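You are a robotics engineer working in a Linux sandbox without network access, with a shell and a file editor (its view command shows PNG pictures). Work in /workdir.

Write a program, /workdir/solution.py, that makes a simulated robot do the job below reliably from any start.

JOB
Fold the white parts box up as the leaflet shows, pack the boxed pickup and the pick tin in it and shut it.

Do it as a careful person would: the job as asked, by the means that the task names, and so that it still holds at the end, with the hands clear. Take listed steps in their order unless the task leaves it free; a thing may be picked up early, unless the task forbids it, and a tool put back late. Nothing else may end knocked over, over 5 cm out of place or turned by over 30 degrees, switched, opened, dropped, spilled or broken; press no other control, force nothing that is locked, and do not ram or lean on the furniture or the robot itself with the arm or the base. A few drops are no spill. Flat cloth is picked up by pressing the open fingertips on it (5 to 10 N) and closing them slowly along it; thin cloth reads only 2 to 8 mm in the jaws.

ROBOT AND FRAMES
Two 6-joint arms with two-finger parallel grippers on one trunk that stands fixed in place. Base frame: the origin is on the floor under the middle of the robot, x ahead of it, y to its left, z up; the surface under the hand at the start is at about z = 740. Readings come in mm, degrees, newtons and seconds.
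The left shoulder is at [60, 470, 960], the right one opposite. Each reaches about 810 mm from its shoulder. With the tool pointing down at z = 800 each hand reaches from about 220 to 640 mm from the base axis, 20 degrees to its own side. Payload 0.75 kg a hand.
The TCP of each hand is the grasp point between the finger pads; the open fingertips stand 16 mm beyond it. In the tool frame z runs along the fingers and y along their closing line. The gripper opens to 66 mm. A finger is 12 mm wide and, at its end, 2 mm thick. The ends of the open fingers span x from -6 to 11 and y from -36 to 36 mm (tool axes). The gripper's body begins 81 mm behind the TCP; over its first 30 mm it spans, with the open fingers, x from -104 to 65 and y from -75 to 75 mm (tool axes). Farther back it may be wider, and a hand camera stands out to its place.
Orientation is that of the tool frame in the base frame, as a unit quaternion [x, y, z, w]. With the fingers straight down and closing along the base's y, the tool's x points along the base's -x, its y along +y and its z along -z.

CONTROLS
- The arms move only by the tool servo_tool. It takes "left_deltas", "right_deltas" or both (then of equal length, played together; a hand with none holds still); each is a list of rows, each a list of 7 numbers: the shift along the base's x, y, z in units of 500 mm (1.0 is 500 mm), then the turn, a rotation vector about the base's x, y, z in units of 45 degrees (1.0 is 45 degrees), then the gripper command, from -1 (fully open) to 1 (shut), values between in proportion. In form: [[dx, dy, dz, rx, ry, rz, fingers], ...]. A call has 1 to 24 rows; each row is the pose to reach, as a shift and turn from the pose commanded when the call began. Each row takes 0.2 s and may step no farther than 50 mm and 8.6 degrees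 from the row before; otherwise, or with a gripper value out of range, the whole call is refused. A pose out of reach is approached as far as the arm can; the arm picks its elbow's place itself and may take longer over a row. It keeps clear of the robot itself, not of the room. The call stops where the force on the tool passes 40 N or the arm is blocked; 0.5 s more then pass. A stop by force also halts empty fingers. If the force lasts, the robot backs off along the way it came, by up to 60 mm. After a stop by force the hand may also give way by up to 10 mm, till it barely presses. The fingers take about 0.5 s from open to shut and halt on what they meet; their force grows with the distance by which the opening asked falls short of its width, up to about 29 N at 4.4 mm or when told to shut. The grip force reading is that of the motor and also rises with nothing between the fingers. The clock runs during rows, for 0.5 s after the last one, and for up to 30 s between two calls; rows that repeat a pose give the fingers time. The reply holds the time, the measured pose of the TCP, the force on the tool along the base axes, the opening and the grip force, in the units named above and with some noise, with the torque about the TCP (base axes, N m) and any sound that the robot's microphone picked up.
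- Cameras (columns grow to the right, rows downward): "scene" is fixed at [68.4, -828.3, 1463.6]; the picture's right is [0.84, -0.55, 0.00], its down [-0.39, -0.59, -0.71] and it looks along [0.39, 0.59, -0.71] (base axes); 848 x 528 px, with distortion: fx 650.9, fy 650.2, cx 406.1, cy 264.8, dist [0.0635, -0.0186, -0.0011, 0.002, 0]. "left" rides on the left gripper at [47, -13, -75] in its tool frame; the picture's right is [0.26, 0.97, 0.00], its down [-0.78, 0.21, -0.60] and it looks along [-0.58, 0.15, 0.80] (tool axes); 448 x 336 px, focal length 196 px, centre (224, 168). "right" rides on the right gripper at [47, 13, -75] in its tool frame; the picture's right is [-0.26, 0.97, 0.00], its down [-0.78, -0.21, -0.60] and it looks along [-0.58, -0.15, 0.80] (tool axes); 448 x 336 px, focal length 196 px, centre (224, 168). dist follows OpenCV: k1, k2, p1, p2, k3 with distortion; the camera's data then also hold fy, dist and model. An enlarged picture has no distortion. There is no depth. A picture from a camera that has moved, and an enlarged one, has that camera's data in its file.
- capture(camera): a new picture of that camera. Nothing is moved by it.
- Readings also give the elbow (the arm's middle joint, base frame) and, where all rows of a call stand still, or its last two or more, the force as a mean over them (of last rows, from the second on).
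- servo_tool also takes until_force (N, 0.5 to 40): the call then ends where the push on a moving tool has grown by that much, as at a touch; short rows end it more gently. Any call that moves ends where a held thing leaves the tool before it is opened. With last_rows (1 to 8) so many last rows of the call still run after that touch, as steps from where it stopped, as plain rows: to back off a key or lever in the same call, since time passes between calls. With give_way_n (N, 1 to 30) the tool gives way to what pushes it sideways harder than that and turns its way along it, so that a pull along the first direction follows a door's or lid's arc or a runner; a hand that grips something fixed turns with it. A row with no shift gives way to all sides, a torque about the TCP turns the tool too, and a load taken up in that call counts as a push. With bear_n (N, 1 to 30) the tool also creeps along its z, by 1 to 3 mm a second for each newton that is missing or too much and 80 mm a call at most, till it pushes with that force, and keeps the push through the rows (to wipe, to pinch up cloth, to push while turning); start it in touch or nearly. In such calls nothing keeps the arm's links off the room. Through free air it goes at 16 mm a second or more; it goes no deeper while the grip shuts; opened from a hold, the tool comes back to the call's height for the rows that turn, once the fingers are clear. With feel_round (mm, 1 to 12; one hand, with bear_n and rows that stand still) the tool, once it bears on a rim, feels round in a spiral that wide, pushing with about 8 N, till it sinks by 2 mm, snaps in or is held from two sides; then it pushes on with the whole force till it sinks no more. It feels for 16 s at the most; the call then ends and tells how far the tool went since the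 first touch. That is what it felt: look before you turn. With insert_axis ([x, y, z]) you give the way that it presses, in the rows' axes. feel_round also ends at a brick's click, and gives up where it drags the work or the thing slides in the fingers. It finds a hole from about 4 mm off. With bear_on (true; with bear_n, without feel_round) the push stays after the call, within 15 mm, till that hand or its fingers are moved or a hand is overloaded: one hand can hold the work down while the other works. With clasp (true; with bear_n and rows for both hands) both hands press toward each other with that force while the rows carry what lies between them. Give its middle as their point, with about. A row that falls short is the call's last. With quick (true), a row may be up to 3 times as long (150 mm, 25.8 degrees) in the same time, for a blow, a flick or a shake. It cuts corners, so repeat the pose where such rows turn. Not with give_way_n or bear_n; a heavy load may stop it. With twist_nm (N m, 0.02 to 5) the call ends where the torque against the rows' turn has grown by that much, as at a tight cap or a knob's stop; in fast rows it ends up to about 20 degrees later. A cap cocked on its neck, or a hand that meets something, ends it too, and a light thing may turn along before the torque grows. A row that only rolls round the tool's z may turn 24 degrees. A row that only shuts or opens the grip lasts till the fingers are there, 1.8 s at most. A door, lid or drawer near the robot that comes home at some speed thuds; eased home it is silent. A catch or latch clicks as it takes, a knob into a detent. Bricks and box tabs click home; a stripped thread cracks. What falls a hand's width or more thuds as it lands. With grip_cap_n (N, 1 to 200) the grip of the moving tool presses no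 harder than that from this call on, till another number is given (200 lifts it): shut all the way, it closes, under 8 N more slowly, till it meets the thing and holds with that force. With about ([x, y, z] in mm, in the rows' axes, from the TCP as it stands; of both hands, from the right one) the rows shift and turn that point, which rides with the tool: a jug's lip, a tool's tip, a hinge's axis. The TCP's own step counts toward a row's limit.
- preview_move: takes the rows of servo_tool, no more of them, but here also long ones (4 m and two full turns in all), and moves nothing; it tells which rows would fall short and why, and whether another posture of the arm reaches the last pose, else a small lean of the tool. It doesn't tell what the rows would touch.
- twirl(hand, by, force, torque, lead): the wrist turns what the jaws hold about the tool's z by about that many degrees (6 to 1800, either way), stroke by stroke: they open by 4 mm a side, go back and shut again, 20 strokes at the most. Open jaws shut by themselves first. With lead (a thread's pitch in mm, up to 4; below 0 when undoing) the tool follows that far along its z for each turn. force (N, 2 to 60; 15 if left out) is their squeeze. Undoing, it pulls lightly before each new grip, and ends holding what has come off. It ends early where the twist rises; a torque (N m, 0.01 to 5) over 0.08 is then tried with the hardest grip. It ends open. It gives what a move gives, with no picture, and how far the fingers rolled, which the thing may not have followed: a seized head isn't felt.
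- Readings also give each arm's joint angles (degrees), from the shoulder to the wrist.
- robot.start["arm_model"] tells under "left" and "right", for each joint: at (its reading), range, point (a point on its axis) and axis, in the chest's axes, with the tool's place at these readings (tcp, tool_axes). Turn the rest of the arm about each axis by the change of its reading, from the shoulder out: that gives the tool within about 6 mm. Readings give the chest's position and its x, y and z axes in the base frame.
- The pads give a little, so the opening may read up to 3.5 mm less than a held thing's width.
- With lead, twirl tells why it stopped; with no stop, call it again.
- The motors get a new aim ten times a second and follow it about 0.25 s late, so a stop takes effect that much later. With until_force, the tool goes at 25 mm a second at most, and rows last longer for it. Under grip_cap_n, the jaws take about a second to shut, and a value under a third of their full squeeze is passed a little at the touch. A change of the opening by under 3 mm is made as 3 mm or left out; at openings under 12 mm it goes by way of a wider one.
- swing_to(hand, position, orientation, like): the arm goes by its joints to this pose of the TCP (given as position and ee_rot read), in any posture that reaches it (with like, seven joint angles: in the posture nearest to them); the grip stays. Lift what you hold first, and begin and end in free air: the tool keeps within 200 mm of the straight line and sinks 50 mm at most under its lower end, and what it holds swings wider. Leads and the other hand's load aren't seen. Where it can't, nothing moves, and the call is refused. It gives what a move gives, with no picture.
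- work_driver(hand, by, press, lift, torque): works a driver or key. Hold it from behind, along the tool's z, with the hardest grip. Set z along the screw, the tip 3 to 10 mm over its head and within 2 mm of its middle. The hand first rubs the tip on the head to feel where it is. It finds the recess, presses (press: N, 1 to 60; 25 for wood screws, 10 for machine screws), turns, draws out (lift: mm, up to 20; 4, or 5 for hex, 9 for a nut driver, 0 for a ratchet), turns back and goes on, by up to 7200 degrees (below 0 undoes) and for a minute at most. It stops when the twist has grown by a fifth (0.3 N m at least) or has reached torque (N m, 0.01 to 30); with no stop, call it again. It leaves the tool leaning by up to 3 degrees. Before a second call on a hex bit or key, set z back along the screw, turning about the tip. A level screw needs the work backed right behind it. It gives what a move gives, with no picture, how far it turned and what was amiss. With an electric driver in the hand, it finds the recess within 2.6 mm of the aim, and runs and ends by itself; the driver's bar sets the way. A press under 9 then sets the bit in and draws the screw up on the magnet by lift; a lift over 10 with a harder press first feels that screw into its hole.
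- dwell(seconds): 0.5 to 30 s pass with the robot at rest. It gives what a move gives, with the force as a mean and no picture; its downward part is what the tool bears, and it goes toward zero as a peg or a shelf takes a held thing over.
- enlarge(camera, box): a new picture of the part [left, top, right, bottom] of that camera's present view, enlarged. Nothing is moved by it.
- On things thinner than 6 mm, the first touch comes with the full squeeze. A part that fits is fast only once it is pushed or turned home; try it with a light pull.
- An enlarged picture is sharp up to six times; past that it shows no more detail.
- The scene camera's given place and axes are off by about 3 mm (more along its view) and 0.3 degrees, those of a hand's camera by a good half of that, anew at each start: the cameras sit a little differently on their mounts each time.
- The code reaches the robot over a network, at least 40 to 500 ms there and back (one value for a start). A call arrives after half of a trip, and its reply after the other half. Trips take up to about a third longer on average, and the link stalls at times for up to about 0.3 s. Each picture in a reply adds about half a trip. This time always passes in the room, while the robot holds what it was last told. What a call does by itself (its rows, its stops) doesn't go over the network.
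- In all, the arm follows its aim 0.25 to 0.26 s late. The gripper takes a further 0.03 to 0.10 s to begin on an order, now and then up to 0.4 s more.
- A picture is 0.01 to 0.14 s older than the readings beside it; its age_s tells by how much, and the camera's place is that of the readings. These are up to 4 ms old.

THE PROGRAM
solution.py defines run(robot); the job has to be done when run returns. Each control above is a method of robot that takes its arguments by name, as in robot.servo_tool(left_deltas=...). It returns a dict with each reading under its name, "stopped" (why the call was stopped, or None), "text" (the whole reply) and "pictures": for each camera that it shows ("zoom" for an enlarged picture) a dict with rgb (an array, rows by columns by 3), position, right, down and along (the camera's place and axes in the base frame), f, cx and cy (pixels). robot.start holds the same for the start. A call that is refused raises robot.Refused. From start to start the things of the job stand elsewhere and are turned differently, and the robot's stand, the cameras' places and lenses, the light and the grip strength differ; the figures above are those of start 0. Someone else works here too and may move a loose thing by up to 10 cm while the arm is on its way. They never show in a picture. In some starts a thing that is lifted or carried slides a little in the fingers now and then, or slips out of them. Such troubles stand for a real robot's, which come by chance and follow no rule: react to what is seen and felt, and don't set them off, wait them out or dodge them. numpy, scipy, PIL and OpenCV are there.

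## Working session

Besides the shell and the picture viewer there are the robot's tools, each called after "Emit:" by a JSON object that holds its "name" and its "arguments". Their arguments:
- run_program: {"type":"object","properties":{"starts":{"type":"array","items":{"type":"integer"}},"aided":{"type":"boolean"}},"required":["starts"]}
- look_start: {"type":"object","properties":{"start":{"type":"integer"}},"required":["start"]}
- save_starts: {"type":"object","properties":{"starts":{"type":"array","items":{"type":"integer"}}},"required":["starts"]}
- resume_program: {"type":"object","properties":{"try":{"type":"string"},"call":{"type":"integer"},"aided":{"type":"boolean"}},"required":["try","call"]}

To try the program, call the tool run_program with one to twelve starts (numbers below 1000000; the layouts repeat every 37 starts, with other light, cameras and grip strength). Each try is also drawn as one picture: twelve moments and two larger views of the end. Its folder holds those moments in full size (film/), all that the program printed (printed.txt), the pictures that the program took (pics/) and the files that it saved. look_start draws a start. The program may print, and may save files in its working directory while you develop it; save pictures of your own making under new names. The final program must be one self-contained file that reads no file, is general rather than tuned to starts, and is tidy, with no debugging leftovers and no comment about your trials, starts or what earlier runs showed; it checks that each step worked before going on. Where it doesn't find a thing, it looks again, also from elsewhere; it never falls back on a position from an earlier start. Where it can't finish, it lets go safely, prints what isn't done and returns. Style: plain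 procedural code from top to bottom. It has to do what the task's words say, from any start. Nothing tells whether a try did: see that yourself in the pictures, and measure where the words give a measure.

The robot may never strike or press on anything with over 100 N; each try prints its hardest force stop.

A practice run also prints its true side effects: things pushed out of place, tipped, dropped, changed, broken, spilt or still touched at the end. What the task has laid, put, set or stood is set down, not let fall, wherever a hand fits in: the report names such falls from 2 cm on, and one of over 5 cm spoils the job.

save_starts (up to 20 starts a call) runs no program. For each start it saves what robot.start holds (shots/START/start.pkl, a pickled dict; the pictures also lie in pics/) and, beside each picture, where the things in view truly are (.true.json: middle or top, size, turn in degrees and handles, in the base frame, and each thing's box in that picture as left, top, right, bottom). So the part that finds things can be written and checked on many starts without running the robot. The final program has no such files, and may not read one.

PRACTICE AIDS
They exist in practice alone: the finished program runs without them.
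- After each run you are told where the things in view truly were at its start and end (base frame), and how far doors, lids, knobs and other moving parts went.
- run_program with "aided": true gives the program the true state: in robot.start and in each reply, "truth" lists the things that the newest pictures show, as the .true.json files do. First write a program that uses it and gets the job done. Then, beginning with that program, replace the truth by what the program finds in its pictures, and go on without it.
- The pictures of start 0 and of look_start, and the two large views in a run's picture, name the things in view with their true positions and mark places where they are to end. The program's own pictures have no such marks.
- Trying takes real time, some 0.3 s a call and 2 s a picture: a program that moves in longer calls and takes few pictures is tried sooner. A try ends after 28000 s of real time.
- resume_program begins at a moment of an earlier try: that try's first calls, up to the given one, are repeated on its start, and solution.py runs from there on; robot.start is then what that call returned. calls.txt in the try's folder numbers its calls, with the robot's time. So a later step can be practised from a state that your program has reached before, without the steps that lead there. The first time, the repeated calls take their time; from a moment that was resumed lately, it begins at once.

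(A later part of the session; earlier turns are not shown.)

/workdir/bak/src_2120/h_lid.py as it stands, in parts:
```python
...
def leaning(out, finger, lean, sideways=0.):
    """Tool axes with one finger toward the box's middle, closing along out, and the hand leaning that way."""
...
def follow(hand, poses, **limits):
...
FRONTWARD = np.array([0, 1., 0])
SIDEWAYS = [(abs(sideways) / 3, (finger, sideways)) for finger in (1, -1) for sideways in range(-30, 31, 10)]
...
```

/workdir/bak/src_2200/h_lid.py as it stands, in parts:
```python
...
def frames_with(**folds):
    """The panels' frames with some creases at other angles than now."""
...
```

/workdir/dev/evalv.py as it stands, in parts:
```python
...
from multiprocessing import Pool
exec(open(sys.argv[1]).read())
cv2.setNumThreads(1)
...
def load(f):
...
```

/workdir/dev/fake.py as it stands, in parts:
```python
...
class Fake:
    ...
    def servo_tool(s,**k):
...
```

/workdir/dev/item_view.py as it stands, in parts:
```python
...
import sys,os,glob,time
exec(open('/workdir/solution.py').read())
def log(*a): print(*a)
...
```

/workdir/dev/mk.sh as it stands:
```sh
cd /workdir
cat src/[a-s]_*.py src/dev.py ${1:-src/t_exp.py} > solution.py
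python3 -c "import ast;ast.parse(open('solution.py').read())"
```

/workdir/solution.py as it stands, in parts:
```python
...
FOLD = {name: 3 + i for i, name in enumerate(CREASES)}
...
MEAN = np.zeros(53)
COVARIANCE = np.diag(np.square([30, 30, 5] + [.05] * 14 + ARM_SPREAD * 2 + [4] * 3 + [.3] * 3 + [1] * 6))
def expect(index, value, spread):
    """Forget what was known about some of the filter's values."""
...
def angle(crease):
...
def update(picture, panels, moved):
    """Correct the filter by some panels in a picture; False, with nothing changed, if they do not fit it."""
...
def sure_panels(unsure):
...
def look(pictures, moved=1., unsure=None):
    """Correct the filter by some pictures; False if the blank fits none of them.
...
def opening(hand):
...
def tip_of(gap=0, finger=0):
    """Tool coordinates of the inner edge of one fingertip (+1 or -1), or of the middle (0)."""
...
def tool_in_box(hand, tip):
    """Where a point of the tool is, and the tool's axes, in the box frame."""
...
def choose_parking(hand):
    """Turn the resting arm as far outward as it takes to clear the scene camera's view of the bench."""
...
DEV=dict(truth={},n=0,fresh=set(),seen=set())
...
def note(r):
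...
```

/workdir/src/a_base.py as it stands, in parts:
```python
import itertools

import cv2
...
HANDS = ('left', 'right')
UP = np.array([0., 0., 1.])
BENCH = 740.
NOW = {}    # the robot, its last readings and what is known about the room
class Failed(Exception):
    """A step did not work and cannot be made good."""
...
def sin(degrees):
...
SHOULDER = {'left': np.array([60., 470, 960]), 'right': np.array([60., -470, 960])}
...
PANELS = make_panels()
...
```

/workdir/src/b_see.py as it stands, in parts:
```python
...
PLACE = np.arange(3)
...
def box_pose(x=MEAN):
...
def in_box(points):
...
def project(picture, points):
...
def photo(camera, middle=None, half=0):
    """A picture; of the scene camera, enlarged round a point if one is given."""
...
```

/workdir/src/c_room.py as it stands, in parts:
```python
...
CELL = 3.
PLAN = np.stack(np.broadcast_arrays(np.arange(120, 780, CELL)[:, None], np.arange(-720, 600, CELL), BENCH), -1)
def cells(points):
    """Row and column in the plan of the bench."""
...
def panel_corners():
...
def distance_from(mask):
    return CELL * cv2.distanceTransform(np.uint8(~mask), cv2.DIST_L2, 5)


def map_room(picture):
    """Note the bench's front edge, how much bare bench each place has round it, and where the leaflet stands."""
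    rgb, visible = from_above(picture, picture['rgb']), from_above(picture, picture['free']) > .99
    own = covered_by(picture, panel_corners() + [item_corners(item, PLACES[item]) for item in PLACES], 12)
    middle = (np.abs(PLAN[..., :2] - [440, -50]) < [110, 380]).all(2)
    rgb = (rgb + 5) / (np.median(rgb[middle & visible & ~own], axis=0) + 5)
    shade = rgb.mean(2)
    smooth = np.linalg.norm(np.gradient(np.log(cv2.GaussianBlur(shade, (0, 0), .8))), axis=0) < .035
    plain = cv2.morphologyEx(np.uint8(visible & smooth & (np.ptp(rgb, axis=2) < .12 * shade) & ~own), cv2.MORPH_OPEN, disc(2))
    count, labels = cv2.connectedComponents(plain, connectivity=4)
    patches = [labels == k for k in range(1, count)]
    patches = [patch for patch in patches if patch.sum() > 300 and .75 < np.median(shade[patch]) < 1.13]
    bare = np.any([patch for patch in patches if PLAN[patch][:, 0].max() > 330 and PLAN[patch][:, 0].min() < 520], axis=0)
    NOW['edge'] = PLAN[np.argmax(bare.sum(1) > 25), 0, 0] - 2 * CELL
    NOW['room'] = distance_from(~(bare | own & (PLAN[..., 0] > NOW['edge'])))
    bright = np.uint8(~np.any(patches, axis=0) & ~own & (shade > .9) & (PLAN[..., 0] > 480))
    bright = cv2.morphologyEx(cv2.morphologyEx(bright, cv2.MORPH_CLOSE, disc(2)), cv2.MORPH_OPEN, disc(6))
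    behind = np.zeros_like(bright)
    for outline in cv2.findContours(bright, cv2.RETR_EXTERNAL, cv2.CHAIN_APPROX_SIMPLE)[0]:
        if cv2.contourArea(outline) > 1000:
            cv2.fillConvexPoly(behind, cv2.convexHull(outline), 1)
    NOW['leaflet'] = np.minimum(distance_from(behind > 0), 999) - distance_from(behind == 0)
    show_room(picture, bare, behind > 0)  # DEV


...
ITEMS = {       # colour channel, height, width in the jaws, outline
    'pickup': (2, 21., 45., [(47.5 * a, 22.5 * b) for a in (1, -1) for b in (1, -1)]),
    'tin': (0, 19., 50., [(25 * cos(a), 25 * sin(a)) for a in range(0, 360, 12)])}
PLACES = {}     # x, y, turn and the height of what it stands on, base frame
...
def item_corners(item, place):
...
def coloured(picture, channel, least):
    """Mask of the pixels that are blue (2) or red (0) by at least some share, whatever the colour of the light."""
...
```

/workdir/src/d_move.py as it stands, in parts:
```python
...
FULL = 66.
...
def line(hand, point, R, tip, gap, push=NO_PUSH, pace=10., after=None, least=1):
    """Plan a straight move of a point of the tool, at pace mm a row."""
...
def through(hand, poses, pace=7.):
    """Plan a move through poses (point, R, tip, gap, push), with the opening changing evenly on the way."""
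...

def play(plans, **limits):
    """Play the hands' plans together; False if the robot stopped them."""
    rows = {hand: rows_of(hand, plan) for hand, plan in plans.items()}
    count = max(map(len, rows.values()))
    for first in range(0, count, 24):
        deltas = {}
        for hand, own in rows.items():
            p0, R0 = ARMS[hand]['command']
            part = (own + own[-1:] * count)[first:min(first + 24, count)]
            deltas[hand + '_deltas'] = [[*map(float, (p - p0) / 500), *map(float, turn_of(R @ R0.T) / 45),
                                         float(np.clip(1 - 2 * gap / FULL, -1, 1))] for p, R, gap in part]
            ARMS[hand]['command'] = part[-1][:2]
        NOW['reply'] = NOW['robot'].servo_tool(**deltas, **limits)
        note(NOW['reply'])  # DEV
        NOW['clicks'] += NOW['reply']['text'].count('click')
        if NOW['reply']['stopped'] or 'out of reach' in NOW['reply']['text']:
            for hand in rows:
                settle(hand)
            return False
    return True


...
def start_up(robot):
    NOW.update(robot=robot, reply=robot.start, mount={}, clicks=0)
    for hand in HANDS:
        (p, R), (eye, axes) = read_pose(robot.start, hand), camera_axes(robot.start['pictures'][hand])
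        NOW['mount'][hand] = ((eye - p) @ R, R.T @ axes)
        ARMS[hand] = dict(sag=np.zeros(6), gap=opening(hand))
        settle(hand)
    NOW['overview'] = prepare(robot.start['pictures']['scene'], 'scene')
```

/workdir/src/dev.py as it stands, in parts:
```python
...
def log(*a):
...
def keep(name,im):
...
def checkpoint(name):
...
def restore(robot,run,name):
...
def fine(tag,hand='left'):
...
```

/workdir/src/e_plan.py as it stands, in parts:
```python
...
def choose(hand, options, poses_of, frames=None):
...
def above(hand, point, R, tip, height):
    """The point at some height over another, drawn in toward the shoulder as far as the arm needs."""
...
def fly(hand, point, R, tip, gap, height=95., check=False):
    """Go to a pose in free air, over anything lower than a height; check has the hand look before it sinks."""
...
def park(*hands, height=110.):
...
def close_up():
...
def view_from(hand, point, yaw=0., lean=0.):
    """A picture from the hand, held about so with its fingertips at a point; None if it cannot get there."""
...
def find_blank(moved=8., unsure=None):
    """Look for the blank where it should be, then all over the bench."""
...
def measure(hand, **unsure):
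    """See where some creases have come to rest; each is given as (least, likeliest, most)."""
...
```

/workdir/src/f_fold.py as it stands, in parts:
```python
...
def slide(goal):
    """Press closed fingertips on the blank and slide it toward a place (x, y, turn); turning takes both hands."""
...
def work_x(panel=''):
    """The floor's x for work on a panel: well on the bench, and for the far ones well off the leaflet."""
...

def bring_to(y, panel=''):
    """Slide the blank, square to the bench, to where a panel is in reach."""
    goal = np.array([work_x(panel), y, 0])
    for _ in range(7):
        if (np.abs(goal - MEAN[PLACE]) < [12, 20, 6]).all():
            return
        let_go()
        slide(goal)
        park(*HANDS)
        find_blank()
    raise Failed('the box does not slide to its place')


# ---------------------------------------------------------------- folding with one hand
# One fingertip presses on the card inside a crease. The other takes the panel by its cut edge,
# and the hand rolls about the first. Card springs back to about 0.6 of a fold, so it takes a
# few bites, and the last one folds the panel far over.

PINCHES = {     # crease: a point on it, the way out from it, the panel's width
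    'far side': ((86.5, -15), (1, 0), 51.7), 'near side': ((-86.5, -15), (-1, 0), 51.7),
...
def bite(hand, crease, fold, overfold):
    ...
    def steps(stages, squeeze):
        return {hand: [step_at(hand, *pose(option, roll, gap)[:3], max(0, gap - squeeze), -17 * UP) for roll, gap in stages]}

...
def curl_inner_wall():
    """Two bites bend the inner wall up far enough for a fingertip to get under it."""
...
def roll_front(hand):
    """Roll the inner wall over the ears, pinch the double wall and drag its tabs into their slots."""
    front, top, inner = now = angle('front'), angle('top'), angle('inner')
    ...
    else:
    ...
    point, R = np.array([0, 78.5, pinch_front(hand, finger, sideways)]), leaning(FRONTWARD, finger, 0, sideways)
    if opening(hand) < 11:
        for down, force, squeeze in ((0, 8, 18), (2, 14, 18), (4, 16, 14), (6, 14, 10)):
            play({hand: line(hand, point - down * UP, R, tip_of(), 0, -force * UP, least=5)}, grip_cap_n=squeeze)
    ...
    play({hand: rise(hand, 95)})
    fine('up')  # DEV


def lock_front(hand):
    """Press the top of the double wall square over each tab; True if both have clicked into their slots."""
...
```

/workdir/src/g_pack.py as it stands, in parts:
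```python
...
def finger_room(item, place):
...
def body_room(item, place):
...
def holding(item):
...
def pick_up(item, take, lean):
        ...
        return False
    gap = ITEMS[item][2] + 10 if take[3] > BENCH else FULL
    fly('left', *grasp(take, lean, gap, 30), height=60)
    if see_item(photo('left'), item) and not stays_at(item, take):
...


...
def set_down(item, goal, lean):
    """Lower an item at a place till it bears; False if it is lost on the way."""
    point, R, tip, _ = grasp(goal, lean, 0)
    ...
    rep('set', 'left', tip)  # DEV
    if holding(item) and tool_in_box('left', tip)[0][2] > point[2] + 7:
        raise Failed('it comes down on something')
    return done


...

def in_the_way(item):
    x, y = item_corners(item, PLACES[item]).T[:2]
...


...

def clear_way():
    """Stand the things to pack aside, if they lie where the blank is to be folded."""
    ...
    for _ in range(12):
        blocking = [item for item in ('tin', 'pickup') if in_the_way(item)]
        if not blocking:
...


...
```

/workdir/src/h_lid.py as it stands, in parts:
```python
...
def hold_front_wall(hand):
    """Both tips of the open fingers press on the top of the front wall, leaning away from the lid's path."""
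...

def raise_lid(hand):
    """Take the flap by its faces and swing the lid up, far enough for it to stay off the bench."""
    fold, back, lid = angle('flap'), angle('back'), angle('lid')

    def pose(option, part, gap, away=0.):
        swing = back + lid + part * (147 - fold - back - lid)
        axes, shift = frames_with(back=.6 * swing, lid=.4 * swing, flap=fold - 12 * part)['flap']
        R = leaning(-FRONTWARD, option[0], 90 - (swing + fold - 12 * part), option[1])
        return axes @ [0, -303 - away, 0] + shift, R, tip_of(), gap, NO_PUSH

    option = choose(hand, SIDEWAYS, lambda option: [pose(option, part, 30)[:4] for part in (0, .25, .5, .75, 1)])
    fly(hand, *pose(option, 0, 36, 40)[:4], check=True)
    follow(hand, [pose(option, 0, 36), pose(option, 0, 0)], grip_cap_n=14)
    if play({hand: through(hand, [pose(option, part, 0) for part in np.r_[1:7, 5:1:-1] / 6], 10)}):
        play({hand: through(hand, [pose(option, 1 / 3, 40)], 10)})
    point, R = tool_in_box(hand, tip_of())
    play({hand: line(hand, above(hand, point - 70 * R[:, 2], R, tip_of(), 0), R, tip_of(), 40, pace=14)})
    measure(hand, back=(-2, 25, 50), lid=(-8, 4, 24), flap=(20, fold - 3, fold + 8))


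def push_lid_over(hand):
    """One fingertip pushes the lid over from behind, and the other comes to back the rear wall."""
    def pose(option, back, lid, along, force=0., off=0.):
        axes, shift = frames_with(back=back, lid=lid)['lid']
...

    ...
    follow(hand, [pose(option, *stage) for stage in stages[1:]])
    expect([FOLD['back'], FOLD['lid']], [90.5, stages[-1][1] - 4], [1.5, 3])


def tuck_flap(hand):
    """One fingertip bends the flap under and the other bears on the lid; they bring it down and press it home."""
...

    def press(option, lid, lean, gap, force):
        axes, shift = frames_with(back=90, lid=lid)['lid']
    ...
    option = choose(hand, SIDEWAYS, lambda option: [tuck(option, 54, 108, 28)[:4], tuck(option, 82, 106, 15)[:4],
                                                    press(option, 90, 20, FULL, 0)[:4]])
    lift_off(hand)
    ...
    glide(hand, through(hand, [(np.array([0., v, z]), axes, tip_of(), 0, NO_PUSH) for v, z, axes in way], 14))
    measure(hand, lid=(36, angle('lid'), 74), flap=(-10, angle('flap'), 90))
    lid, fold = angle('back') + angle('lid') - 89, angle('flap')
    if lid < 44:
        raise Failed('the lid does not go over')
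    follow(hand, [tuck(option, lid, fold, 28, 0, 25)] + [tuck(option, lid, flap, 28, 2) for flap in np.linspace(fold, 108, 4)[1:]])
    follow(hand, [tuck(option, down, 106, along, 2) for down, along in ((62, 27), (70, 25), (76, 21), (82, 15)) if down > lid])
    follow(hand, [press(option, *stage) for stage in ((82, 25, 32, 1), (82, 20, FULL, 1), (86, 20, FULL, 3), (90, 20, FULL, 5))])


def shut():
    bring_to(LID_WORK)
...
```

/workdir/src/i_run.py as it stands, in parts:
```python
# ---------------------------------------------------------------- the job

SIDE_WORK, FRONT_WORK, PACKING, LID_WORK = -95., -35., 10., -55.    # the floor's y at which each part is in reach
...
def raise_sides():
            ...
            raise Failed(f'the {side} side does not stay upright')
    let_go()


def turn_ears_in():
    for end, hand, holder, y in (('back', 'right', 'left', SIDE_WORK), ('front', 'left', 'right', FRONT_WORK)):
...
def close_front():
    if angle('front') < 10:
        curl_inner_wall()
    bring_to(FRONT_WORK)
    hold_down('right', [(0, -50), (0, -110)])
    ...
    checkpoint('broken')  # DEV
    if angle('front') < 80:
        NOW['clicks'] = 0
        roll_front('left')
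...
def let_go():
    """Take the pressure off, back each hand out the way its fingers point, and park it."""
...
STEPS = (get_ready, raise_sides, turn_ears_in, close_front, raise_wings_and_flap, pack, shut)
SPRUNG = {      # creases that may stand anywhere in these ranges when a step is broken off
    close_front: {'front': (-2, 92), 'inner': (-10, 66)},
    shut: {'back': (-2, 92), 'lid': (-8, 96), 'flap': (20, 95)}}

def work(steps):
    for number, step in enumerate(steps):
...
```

```bash
cd /workdir && cat > /tmp/tk.py <<'E'
import sys,glob,pickle,numpy as np
exec(open('/workdir/dev/evalv.py').read().split("def one")[0].replace("sys.argv[1]","'/workdir/solution.py'"))
def lid_by_finger():
    out=[]
    for f in (1,-1):
        p=tool_in_box('right',tip_of(opening('right'),f))[0]; out.append(p)
    p=max(out,key=lambda p:p[2]); dv,dz=p[1]+81.6,p[2]-53.9
    return 90-np.degrees(np.arctan2(dz,dv)-np.arcsin(1.5/np.hypot(dv,dz)))
for f in sorted(glob.glob('/workdir/runs/05[1-6]*/p*.pkl')):
    u=pickle.load(open(f,'rb'))[2]
    if set(u)!={'lid','flap'}: continue
    pics,moved,unsure,T,seen=load(f); m,c=MEAN.copy(),COVARIANCE.copy()
    tl=T['lid']['now']+T['back']['now']-90.5; out=f"{f.split('/')[-2]} true L={tl:.0f} P={T['flap']['now']:.0f} prior P={angle('flap'):.0f} | finger {lid_by_finger()-tl:+.1f}"
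    COVARIANCE[:3,:3]+=np.diag([9,9,1.])
    for p in pics: update(p,sure_panels(['lid']),3)
    out+=f" placed {lid_by_finger()-tl:+.1f} d={MEAN[:2]-m[:2]}"
    for sd in (1.5,):
        MEAN[:],COVARIANCE[:]=m,c; expect(FOLD['lid'],lid_by_finger(),sd); DEV['fits']=[]
        ok=look(pics,3)
        out+=f" | look {ok} L{angle('lid')+angle('back')-90.5-tl:+.1f} P{angle('flap')-T['flap']['now']:+.1f} finger {lid_by_finger()-tl:+.1f} {DEV['fits']}"
    print(out)
E
python3 /tmp/tk.py
```

```text
052_start10 true L=57 P=55 prior P=56 | finger -0.7 placed -1.7 d=[0.5 1.2] | look True L-0.4 P+1.6 finger -1.5 ['s165/179', 'l35/44']
052_start6 true L=-1 P=59 prior P=58 | finger +61.2 placed +61.2 d=[0. 0.] | look False L+61.2 P-0.9 finger +61.2 ['s29/278', 'l9/91']
052_start6 true L=-14 P=59 prior P=58 | finger -65.0 placed -65.0 d=[0. 0.] | look False L-65.0 P-0.9 finger -65.0 ['s41/460']
052_start6 true L=-14 P=59 prior P=58 | finger -64.9 placed -64.9 d=[0. 0.] | look False L-64.9 P-0.9 finger -64.9 ['s50/474']
052_start6 true L=-14 P=59 prior P=58 | finger -65.0 placed -65.0 d=[0. 0.] | look False L-65.0 P-0.9 finger -65.0 ['s39/460']
052_start6 true L=-14 P=59 prior P=58 | finger -64.4 placed -64.4 d=[0. 0.] | look False L-64.4 P-0.9 finger -64.4 ['s94/430']
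052_start6 true L=-14 P=59 prior P=58 | finger +51.6 placed +51.6 d=[0. 0.] | look False L+51.6 P-0.9 finger +51.6 ['r82/308']
052_start6 true L=-14 P=59 prior P=58 | finger +48.6 placed +48.6 d=[0. 0.] | look False L+48.6 P-0.9 finger +48.6 ['r91/339']
052_start6 true L=-14 P=59 prior P=58 | finger -40.3 placed -39.7 d=[ 1.8 -3.4] | look False L-40.3 P-0.9 finger -40.3 ['r140/355']
052_start8 true L=57 P=45 prior P=49 | finger -0.5 placed -1.6 d=[0.7 1.4] | look True L+0.1 P+3.7 finger -1.5 ['s194/204', 'l9/49']
056_start1 true L=56 P=57 prior P=57 | finger -0.7 placed -1.5 d=[0.1 1. ] | look True L-0.9 P+0.3 finger -1.5 ['s223/239', 'l44/53']
056_start16 true L=54 P=49 prior P=49 | finger +1.9 placed -0.6 d=[0.1 3.2] | look True L+0.2 P+0.1 finger -0.3 ['s207/212', 'l38/44']
056_start17 true L=58 P=56 prior P=56 | finger +0.4 placed -1.8 d=[0.1 2.9] | look True L+0.5 P+0.1 finger +2.1 ['s31/50', 'l24/41']
056_start18 true L=36 P=54 prior P=54 | finger +30.4 placed +30.6 d=[ 0.4 -0.3] | look False L+30.4 P+0.3 finger +30.4 ['s54/165', 'l14/104']
056_start19 true L=54 P=52 prior P=52 | finger +0.3 placed -2.9 d=[-0.5  3.9] | look True L-0.2 P+0.8 finger -2.6 ['s126/133', 'l57/59']
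056_start3 true L=57 P=50 prior P=51 | finger +0.7 placed -0.5 d=[0.6 1.6] | look True L+0.8 P+0.8 finger +0.6 ['s154/177', 'l30/45']
056_start3 true L=57 P=77 prior P=78 | finger +1.6 placed -0.6 d=[0.4 3. ] | look True L+0.8 P+1.7 finger -0.7 ['s165/183', 'l35/52']
056_start37 true L=55 P=57 prior P=58 | finger +0.7 placed -0.1 d=[-0.3  1. ] | look True L-0.3 P+0.7 finger -0.1 ['s215/262', 'l31/44']
056_start39 true L=53 P=58 prior P=57 | finger -1.5 placed -2.3 d=[0.3 1. ] | look True L-0.7 P-0.1 finger -2.1 ['s186/205', 'l45/47']
056_start43 true L=50 P=57 prior P=58 | finger +3.3 placed +0.2 d=[-0.2  3.9] | look True L+0.0 P+0.8 finger +0.2 ['s170/203', 'l53/57']
056_start46 true L=50 P=55 prior P=56 | finger +0.9 placed -1.2 d=[0.4 2.5] | look True L+0.1 P+1.2 finger -1.0 ['s193/206', 'l55/67']
056_start49 true L=54 P=56 prior P=56 | finger -1.2 placed -2.0 d=[0.3 1. ] | look True L-0.7 P+0.7 finger -1.6 ['s118/129', 'l44/44']
056_start51 true L=58 P=48 prior P=49 | finger -1.5 placed -1.4 d=[-0.  -0.1] | look True L-0.3 P+0.8 finger -1.2 ['s97/124', 'l30/48']
```

```bash
cd /workdir && python3 - <<'E'
import re
def sub(f,a,b,n=1):
    s=open(f).read(); assert s.count(a)>=1,(f,a); assert n!=1 or s.count(a)==1,(f,a,s.count(a)); open(f,'w').write(s.replace(a,b))
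def cut(f,a,b,new):
    s=open(f).read(); i=s.index(a); j=s.index(b,i) if b else len(s); open(f,'w').write(s[:i]+new+s[j:])
h='src/h_lid.py'
cut(h,'def raise_lid','def push_lid_over','''def raise_lid(hand):
    """Take the flap by its faces and swing the lid up, pulled straight so that the back wall's crease gives."""
    now = np.array([angle('back'), angle('lid'), angle('flap')])
    goal = np.array([min(74, 137 - now[2]), 10, now[2] - 12])

    def pose(option, part, gap, pull=0., away=0.):
        back, lid, flap = now + part * (goal - now)
        frames = frames_with(back=back, lid=lid, flap=flap)
        axes, shift = frames['flap']
        R = leaning(-FRONTWARD, option[0], 90 - back - lid - flap, option[1])
        return axes @ [0, -303 - away, 0] + shift, R, tip_of(), gap, -pull * frames['lid'][0][:, 1]

    option = choose(hand, SIDEWAYS, lambda option: [pose(option, part, 30)[:4] for part in (0, .25, .5, .75, 1)])
    fly(hand, *pose(option, 0, 36, 0, 40)[:4], check=True)
    follow(hand, [pose(option, 0, 36), pose(option, 0, 0)], grip_cap_n=14)
    if play({hand: through(hand, [pose(option, part, 0, 2) for part in np.r_[1:8, 6:2:-1] / 7], 10)}):
        play({hand: through(hand, [pose(option, 3 / 7, 44)], 10)})
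    point, R = tool_in_box(hand, tip_of())
    play({hand: line(hand, above(hand, point - 70 * R[:, 2], R, tip_of(), 0), R, tip_of(), 44, pace=14)})
    measure(hand, back=(-2, 32, 56), lid=(-8, 0, max(28, now[1])), flap=(20, now[2] - 3, now[2] + 8))


''')
sub(h,'''    expect([FOLD['back'], FOLD['lid']], [90.5, stages[-1][1] - 4], [1.5, 3])
''','''    point, _, tip = pose(option, *stages[-1])[:3]
    reached = tool_in_box(hand, tip)[0]
    if np.linalg.norm(reached - point) > 15:
        raise Failed('the lid does not go over')
    expect([FOLD['back'], FOLD['lid']], [90.5, 92 - np.degrees(np.arctan2(reached[2] - 53.9, reached[1] + 81.6))], 1.5)
''')
sub(h,'''    measure(hand, lid=(36, angle('lid'), 74), flap=(-10, angle('flap'), 90))
    lid, fold = angle('back') + angle('lid') - 89, angle('flap')
    if lid < 44:
        raise Failed('the lid does not go over')
''','''    if not look([close_up(), photo(hand)], 3) or angle('back') + angle('lid') < 133:
        raise Failed('the lid does not go over')
    lid, fold = angle('back') + angle('lid') - 89, angle('flap')
''')
sub(h,'press(option, 90, 20, FULL, 0)[:4]])','press(option, 90, 10, FULL, 0)[:4]])')
sub(h,'((82, 25, 32, 1), (82, 20, FULL, 1), (86, 20, FULL, 3), (90, 20, FULL, 5))','((81, 25, 28), (81, 10, 32), (82, 10, FULL), (86, 10, FULL, 2), (90, 10, FULL, 4))')
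sub(h,'def press(option, lid, lean, gap, force):','def press(option, lid, lean, gap, force=0.):')
sub(h,'press(option, 90, 10, FULL, 0)','press(option, 90, 10, FULL)')
cut(h,'def shut():',None,'''def contents_show():
    """Whether the colours of the packed things show from over the box."""
    origin, axes = box_pose()
    picture = view_from('left', np.array([-30., 100, 210])) or view_from('left', np.array([-60., 140, 210]))
    if not picture:
        raise Failed('the left hand cannot look at the lid')
    park('left')
    region = np.zeros(picture['grey'].shape, np.uint8)
    corners = origin + np.array([(-100, -100, 20), (100, -100, 20), (100, 110, 20), (-100, 110, 20)]) @ axes.T
    cv2.fillConvexPoly(region, np.int32(project(picture, corners)), 1)
    log('  contents', [int((coloured(picture, ITEMS[item][0], .1) & region).sum()) for item in ITEMS]); keep('contents', picture['rgb'])  # DEV
    return any((coloured(picture, ITEMS[item][0], .1) & region).sum() > 150 for item in ITEMS)


def lid_is_slack():
    """Whether the back wall still lies, or its crease is less broken than the lid's, which would then take all the fold."""
    return angle('back') < max(12, min(angle('lid') - 5, 22))


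def shut():
    if angle('back') + angle('lid') < 12:
        bring_to(LID_WORK)
    elif not contents_show():
        return
    hold_front_wall('left')
    for _ in range(3):
        if lid_is_slack():
            raise_lid('right')
    if lid_is_slack():
        raise Failed('the lid does not come up')
    checkpoint('raised')  # DEV
    push_lid_over('right')
    tuck_flap('left')
    expect([FOLD['back'], FOLD['lid'], FOLD['flap']], [88, 93, 87], 1.5)
    let_go()
    if contents_show():
        raise Failed('the lid does not stay shut')

''')
g='src/g_pack.py'
sub(g,'''    gap = ITEMS[item][2] + 10 if take[3] > BENCH else FULL
''','''    gap = ITEMS[item][2] + 10 if finger_room(item, take) < 3 or take[3] > BENCH else FULL
''')
sub(g,'''    """Lower an item at a place till it bears; False if it is lost on the way."""''','''    """Lower an item at a place till it bears; False if it is lost on the way or comes down on something."""''')
sub(g,'''    if holding(item) and tool_in_box('left', tip)[0][2] > point[2] + 7:
        raise Failed('it comes down on something')
    return done
''','''    if holding(item) and tool_in_box('left', tip)[0][2] > point[2] + 6.5:
        log('  comes down on something')  # DEV
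        if goal[3] == BENCH:
            NOW['room'] = np.minimum(NOW['room'], np.linalg.norm(PLAN[..., :2] - goal[:2], axis=2) - 20)
        return False
    return done
''')
cut(g,'def in_the_way','def clear_way','''def in_the_way(item, place, margin=0.):
    x, y = item_corners(item, place).T[:2] - [[work_x()], [margin]]
    return ((y < 110) & (x < 170 + margin) | (y < 182) & (np.abs(x) < 125 + margin)).any()


def free_places(item):
    """The roomiest places, with a cost, on the bench to the left of the work."""
    places = []
    for x, y, yaw in itertools.product(range(270, 610, 12), range(140, 400, 7), (0, 90)):
        place = np.array([x, y, yaw, BENCH], float)
        if x > NOW['edge'] + 55 and NOW['room'][cells(place)] > 10 and not in_the_way(item, place, 5):
            reach = max(0, np.linalg.norm(place[:2] - SHOULDER['left'][:2]) - 540)
            room = 2 * min(body_room(item, place), 12) + min(finger_room(item, place), 12)
            places.append((abs(y - 235) / 15 + abs(x - PLACES[item][0]) / 60 + reach / 4 - room, place))
    return sorted(places, key=lambda pair: pair[0])[:30]


''')
sub(g,'if in_the_way(item)]','if in_the_way(item, PLACES[item])]')
sub('src/c_room.py','''    NOW['room'] = distance_from(~(bare | own & (PLAN[..., 0] > NOW['edge'])))
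''','''    NOW['room'] = distance_from(~(bare | own & (PLAN[..., 0] > NOW['edge'])))
''')
sub('src/c_room.py','''    return CELL * cv2.distanceTransform(np.uint8(~mask), cv2.DIST_L2, 5)
''','''    """How far each cell of the plan is from a mask; less than nothing inside it."""
    outside, inside = [cv2.distanceTransform(np.uint8(part), cv2.DIST_L2, 5).clip(0, 333) for part in (~mask, mask)]
    return CELL * (outside - inside)
''')
sub('src/c_room.py','np.minimum(distance_from(behind > 0), 999) - distance_from(behind == 0)','distance_from(behind > 0)')
f='src/f_fold.py'
cut(f,'def bring_to','# ------','''def bring_to(y, panel=''):
    """Slide the blank, square to the bench, to where a panel is in reach."""
    goal = np.array([work_x(panel), y, 0])
    if not panel.startswith('far') and NOW['leaflet'][cells(in_box(np.vstack(panel_corners())) + goal)].min() < 5:
        goal[1] = max(y, FRONT_WORK)
    along = np.mean(PANELS[panel][3], 0)[1] if panel.startswith('near') else 0
    for _ in range(7):
        miss = MEAN[PLACE] - goal
        too_near = miss[0] - along * sin(miss[2]) < -12
        if (np.abs(miss) < [12, 20, 6]).all() and not too_near:
            return
        let_go()
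        slide(goal + [6 * (too_near and along != 0), 0, 0])
        park(*HANDS)
        find_blank()
    raise Failed('the box does not slide to its place')


''')
sub(f,'max(0, gap - squeeze), -17 * UP) for roll, gap in stages]}','max(0, gap - squeeze), (roll / 14 - 17) * UP)\n                       for roll, gap in stages]}')
sub(f,'''    """Roll the inner wall over the ears, pinch the double wall and drag its tabs into their slots."""''','''    """Roll the inner wall over the ears, pinch the double wall and drag its tabs into their slots; False if it does not close."""''')
sub(f,'''    if opening(hand) < 11:
        for down''','''    closed = 6 < opening(hand) < 11
    if closed:
        for down''')
sub(f,'''    fine('up')  # DEV
''','''    fine('up')  # DEV
    return closed
''')
i='src/i_run.py'
cut(i,'''    if angle('front') < 80:
        NOW['clicks'] = 0''','''    let_go()


def raise_wings''','''    if angle('front') < 80 and not roll_front('left'):
        expect(FOLD['top'], 55, 4)
        raise Failed('the inner wall does not go down')
    square = [FOLD[crease] for crease in ('front', 'far side', 'near side', 'far front ear', 'near front ear')]
    expect(square + [FOLD['top'], FOLD['inner']], [89.5] * 5 + [80, 99], [.7] * 5 + [4, 4])
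    if not lock_front('left'):
        expect(FOLD['top'], 55, 4)
        raise Failed('the tabs do not click home')
    expect(square + [FOLD['top'], FOLD['inner']], 89.7, .3)
''')
sub(i,'''    if angle('front') < 10:
        curl_inner_wall()''','''    if angle('front') < 10:
        NOW['clicks'] = 0
        curl_inner_wall()''')
E
sed -n '/^def close_front/,/^def raise_wings/p' src/i_run.py; cat > src/t_exp.py <<'E'
def run(robot):
    restore(robot,'056_','pack'); DEV.update(most=2,fails=0)
    work(STEPS[6:])
E
sh dev/mk.sh; for s in 37 43 17 39 3 18 19; do echo $s $(grep "CHECKPOINT pack" runs/056_start$s/log.txt); done
```

```text
def close_front():
    if angle('front') < 10:
        NOW['clicks'] = 0
        curl_inner_wall()
    bring_to(FRONT_WORK)
    hold_down('right', [(0, -50), (0, -110)])
    checkpoint('curled')  # DEV
    for attempt in itertools.count():
        curl = angle('top') + angle('inner')
        if curl >= 75 or curl >= 42 and angle('front') >= 28:
            break
        if attempt == 5:
            raise Failed('the front wall does not stay bent')
        if angle('front') < 28:
            raise_front('left')
        else:
            break_wall_top('left')
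        hold_down('right', [(0, -50), (0, -110)])
    checkpoint('broken')  # DEV
    if angle('front') < 80 and not roll_front('left'):
        expect(FOLD['top'], 55, 4)
        raise Failed('the inner wall does not go down')
    square = [FOLD[crease] for crease in ('front', 'far side', 'near side', 'far front ear', 'near front ear')]
    expect(square + [FOLD['top'], FOLD['inner']], [89.5] * 5 + [80, 99], [.7] * 5 + [4, 4])
    if not lock_front('left'):
        expect(FOLD['top'], 55, 4)
        raise Failed('the tabs do not click home')
    expect(square + [FOLD['top'], FOLD['inner']], 89.7, .3)
    let_go()


def raise_wings_and_flap():
37 CHECKPOINT pack call 779
43 CHECKPOINT pack call 702
17 CHECKPOINT pack call 666
39 CHECKPOINT pack call 729
3 CHECKPOINT pack call 712
18 CHECKPOINT pack call 690
19 CHECKPOINT pack call 746
```

Emit:
{"name": "resume_program", "arguments": {"try": "runs/056_start18", "call": 690, "aided": true}}

```text
start 18: the program ran to its end; ended at 1552 s after 69 calls; force stops 1, the hardest at 40 N; side effects: none; picture: runs/057_start18/film.png
truly, at the start (base frame, mm): white parts box middle [368.0, -14.0, 741.0], turned -155.0 degrees; boxed pickup middle [524.0, 282.0, 750.0], turned 83.0 degrees; white parts box inside top [369.0, -15.0, 743.0], turned -155.0 degrees; pick tin middle [403.0, 273.0, 749.0], turned 145.0 degrees; green power plug middle [433.0, 388.0, 745.0], turned -90.0 degrees; white parts box right side middle [266.0, -61.0, 741.0], turned to 0.0 degrees (shut 90.0, open 0.0); green power lead middle [340.0, 421.0, 743.0]; white parts box back wall middle [413.0, -111.0, 741.0], turned to -0.0 degrees (shut 90.0, open 0.0); white parts box front wall middle [323.0, 84.0, 741.0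], turned to -0.0 degrees (shut 90.0, open 0.0); white parts box right back ear middle [312.0, -158.0, 741.0], turned to 0.0 degrees (shut 90.0, open 0.0); white parts box left side middle [470.0, 33.0, 741.0], turned to 0.0 degrees (shut 90.0, open 0.0); green power plug middle [433.0, 452.0, 745.0], turned -90.0 degrees; white parts box right front ear middle [221.0, 37.0, 741.0], turned to -0.0 degrees (shut 90.0, open 0.0); white parts box wall top middle [311.0, 110.0, 741.0], turned to -0.0 degrees (shut 90.0, open 0.0); white parts box left back ear middle [515.0, -63.0, 741.0], turned to 0.0 degrees (shut 90.0, open 0.0); white parts box inner wall middle [299.0, 136.0, 741.0], turned to -0.0 degrees (shut 90.0, open 0.0)
truly, at the end (base frame, mm): white parts box middle [398.0, -37.0, 741.0], turned -178.0 degrees; white parts box inside top [398.0, -39.0, 743.0], turned -178.0 degrees; green power lead middle [340.0, 421.0, 743.0]; bush nut middle [291.0, -555.0, 753.0], turned -90.0 degrees; red jack plug middle [423.0, 527.0, 747.0], turned -90.0 degrees; green power plug middle [433.0, 452.0, 745.0], turned -90.0 degrees; bush nut middle [291.0, -597.0, 753.0], turned -90.0 degrees; green power plug middle [433.0, 388.0, 745.0], turned -90.0 degrees; bush nut middle [291.0, -639.0, 753.0], turned -90.0 degrees; peg board middle [274.0, -660.0, 749.0], turned -90.0 degrees; white parts box right back ear middle [343.0, -118.0, 767.0], turned to 89.5 degrees (shut 90.0, open 0.0); white parts box back wall middle [401.0, -120.0, 767.0], turned to 87.7 degrees (shut 90.0, open 0.0); machine head middle [276.0, -833.0, 759.0], turned 90.0 degrees
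truly, parts that move: white parts box right side turns from 90 (shut) to 0 (open) degrees: 0 at the start, 0 to 155.3 on the way, 89.8 at the end; white parts box back wall turns from 90 (shut) to 0 (open) degrees: -0 at the start, -0.3 to 90.6 on the way, 87.7 at the end; white parts box front wall turns from 90 (shut) to 0 (open) degrees: -0 at the start, -0.2 to 90.4 on the way, 89.5 at the end; white parts box right back ear turns from 90 (shut) to 0 (open) degrees: 0 at the start, -51 to 172 on the way, 89.5 at the end; white parts box left side turns from 90 (shut) to 0 (open) degrees: 0 at the start, 0 to 154.4 on the way, 89.8 at the end; white parts box right front ear turns from 90 (shut) to 0 (open) degrees: -0 at the start, -50.7 to 172 on the way, 89.6 at the end; white parts box wall top turns from 90 (shut) to 0 (open) degrees: -0 at the start, -0.2 to 96.8 on the way, 94.7 at the end; white parts box left back ear turns from 90 (shut) to 0 (open) degrees: 0 at the start, -47 to 172 on the way, 89.5 at the end
```

```bash
cd /workdir; d=$(ls -d runs/057*); echo $d; cut -c1-170 $d/log.txt | sed 's/w=[0-9.]*\/[0-9.]* //'
```

```text
runs/057_start18
RESTORE /workdir/runs/056_start18/cp_pack_690.pkl 1408.0 1407.9
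STEP shut 0
  slide [394.    6.6   1.3] [392. -55.   0.] {'right': 25}
  look134 r73/110 T=90~2(94) I=89~2(85) box=[393.5   5.9   1.3] off=[-0.5  1.9  0.3]
  look135 s340/363  box=[396.1 -41.9   1.1] off=[0.1 2.1 0.1]
  choose left margin 25 
  look136 l124/142 T=90~2(94) I=89~2(85) box=[395.8 -42.1   1.3] off=[-0.2  1.9  0.3]
    . l #708 tip=[-2.3 77.  51.1] miss=[-2.3 -0.5 -3.4] F=[ 2 -1 15] | box=396,-40,1 t0
  choose right margin 11 (1, 10)
  look137 r101/120 T=90~2(95) I=89~2(84) box=[395.1 -39.6   1.3] off=[-0.9  0.4  0.3]
    . r #712 tip=[  -1.4 -294.6   14.4] miss=[-1.4 -0.2 -1.7] F=[-3  0  2] | 
    . r #713 tip=[   0.3 -292.2   14.3] miss=[ 0.3  2.3 -1.7] F=[-2  1  8] | P=60
  look138 s173/182 r58/74 s322/335 r144/165 T=90~2(95) I=89~2(84) B=23~1(-0) L=8~1(8) P=57~1(57) box=[398.1 -36.1   2.7] off=[0.1 2.9 0.7]
CHECKPOINT raised call 720
  choose right margin 24 (1, 0)
    . r #723 tip=[   0.6 -259.9   92.8] miss=[ 0.6 -0.9  1.3] F=[ 2 -1 -2] | L=8 P=57 box=398,-38,2 t0
    . r #724 tip=[   6.1 -205.9  139.7] miss=[6.1 0.5 2.1] F=[ 2  0 -3] | L=14
    . r #725 tip=[   6.3 -149.5  153.7] miss=[6.3 2.8 3.2] F=[-3 -1  0] | B=55 L=18
    . r #726 tip=[   4.7 -104.2  137.7] miss=[ 4.7  3.4 -0.8] F=[-4 -3  1] | B=69 L=21
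    . r #727 tip=[  3.3 -73.8 109.3] miss=[ 3.3  3.1 -3.5] F=[-3 -3  2] | B=85
    . r #728 tip=[  4.1 -56.2  91.7] miss=[ 4.1  2.3 -2. ] F=[ 0 -3  5] | B=91 L=36
    . r #729 tip=[  3.4 -49.9  82.9] miss=[ 3.4  3.6 -2.3] F=[-2 -3  5] | L=50
    . r #730 tip=[  4.2 -46.9  74. ] miss=[ 4.2  0.7 -4.6] F=[-4 -6  7] | L=62
  choose left margin 25 (-1, 10)
  look139 s118/137 l33/53 T=90~2(95) I=89~2(84) P=57~1(49) box=[399.2 -34.1   2.3] off=[0.2 1.9 0.3] BAD
    . l #736 tip=[  0.1  95.1 125.7] miss=[ 0.1  0.6 -1.2] F=[-4  3  0] | P=49 box=399,-36,2 t0
    . l #737 tip=[ 0.1 76.  98.5] miss=[ 0.1 -0.2 -0.7] F=[-3  4  2] | L=64 P=81
    . l #738 tip=[ 0.5 68.8 95. ] miss=[ 0.5 -0.7  0.6] F=[-4  5  2] | P=97
    . l #739 tip=[ 2.1 60.9 92.6] miss=[ 2.1 -0.9  0.8] F=[-3  6  1] | P=113
    . l #740 tip=[ 0.2 63.9 81.1] miss=[ 0.2 -1.5 -0.3] F=[1 1 2] | B=88 L=71
    . l #741 tip=[ 0.4 64.4 71.4] miss=[ 0.4 -3.2  1.5] F=[0 1 3] | Ebf=92 Ebn=92 B=86 L=78
   STOP stopped in row 2 (left hand): the held thing left the tool; the commanded pose is now the measured one
   STOP stopped in row 2 (left hand): the held thing left the tool; the commanded pose is now the measured one
    . l #744 tip=[-0.2 67.5 61.8] miss=[0. 0. 0.] F=[-1  3 -1] | Ebf=89 Ebn=89 L=84 P=104 box=398,-38,2 t0
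    . l #745 tip=[-2.6 52.7 73.9] miss=[-2.6  0.2 -2.8] F=[-3  4  2] | P=92
    . l #746 tip=[-2.1 53.3 73.7] miss=[-2.1  0.8 -2.9] F=[-4  5  1] | L=86
    . l #747 tip=[-1.9 53.3 71.5] miss=[-1.9  0.4 -2.8] F=[ 6 -6 -1] | 
    . l #748 tip=[-2.  57.2 58.2] miss=[-2.   3.2 -6.7] F=[ 2 -2  2] | L=92 P=88
    . l #749 tip=[-1.8 57.9 49.3] miss=[-1.8  3.5 -6.1] F=[0 1 9] | L=95 P=85
  contents [0, 0]
CHECKPOINT shut call 759
```

```bash
cd /workdir && cat > dev/ed.py <<'E'
def sub(f,a,b,n=1):
    f='/workdir/src/'+f; s=open(f).read(); assert s.count(a)>=1,(f,a); assert n!=1 or s.count(a)==1,(f,a,s.count(a)); open(f,'w').write(s.replace(a,b))
def cut(f,a,b,new):
    f='/workdir/src/'+f; s=open(f).read(); i=s.index(a); j=s.index(b,i) if b else len(s); open(f,'w').write(s[:i]+new+s[j:])
E
python3 - <<'E'
exec(open('/workdir/dev/ed.py').read())
sub('d_move.py','''def play(plans, **limits):''','''def send(**call):
    """One call to the arms; False if it is refused or stopped, or falls short."""
    try:
        NOW['reply'] = reply = NOW['robot'].servo_tool(**call)
    except NOW['robot'].Refused:
        log('   REFUSED')  # DEV
        return False
    note(reply)  # DEV
    NOW['clicks'] += reply['text'].count('click')
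    return not reply['stopped'] and 'out of reach' not in reply['text']


def play(plans, **limits):''')
sub('d_move.py','''        NOW['reply'] = NOW['robot'].servo_tool(**deltas, **limits)
        note(NOW['reply'])  # DEV
        NOW['clicks'] += NOW['reply']['text'].count('click')
        if NOW['reply']['stopped'] or 'out of reach' in NOW['reply']['text']:
''','''        if not send(**deltas, **limits):
''')
cut('i_run.py','def work(steps)',None,'''def work(step):
    """Do a step, with a fresh look before each new attempt; False if it cannot be done."""
    for attempt in range(4):
        try:
            log('STEP', step.__name__, attempt)  # DEV
            if attempt:
                let_go()
                find_blank(8, SPRUNG.get(step))
            step()
            checkpoint(step.__name__)  # DEV
            return True
        except Exception as trouble:
            print(f'{step.__name__}: {trouble}')
            log('FAILED', trouble, '' if isinstance(trouble, Failed) else __import__('traceback').format_exc())  # DEV
            DEV['fails'] = DEV.get('fails', 0) + 1  # DEV
            if DEV.get('strict') or DEV['fails'] > DEV.get('most', 99): return False  # DEV
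    return False


def run(robot):
    start_up(robot)
    for hand in HANDS:
        choose_parking(hand)
    for number, step in enumerate(STEPS):
        if not work(step):
            print('Not done:', ', '.join(step.__name__.replace('_', ' ') for step in STEPS[number:]))
            with contextlib.suppress(Failed):
                let_go()
            return
    print('The box is folded, packed and shut.')

''')
sub('a_base.py','import itertools\n','import contextlib\nimport itertools\n')
sub('d_move.py','''    NOW.update(robot=robot, reply=robot.start, mount={}, clicks=0)
''','''    NOW.update(robot=robot, reply=robot.start, mount={}, clicks=0, leaflet=np.full(PLAN.shape[:2], 999.))
    MEAN[PLACE] = 400, -100, 0
''')
E
cat > src/t_exp.py <<'E'
whole_job=run
def run(robot):
    DEV.update(most=4); note(robot.start); DEV['calls']=0
    whole_job(robot)
E
cp src/t_exp.py src/t_full.txt
cat > dev/final.py <<'E'
import glob,re,ast,sys
text=''
for f in sorted(glob.glob('/workdir/src/[a-i]_*.py')):
    lines=[l for l in open(f).read().split('\n') if not l.rstrip().endswith('# DEV')]
    text+='\n'.join(lines).strip('\n')+'\n\n\n'
text=text.rstrip('\n')+'\n'
ast.parse(text); open(sys.argv[1] if len(sys.argv)>1 else '/workdir/solution.py','w').write(text); print(len(text.split('\n')),'lines')
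E
python3 dev/final.py /tmp/final.py; python3 -m pyflakes /tmp/final.py 2>&1 | head; sh dev/mk.sh
grep -n "400, -100" -r src
```

```text
1929 lines
python3.13: No module named pyflakes
src/d_move.py:182:    MEAN[PLACE] = 400, -100, 0
```

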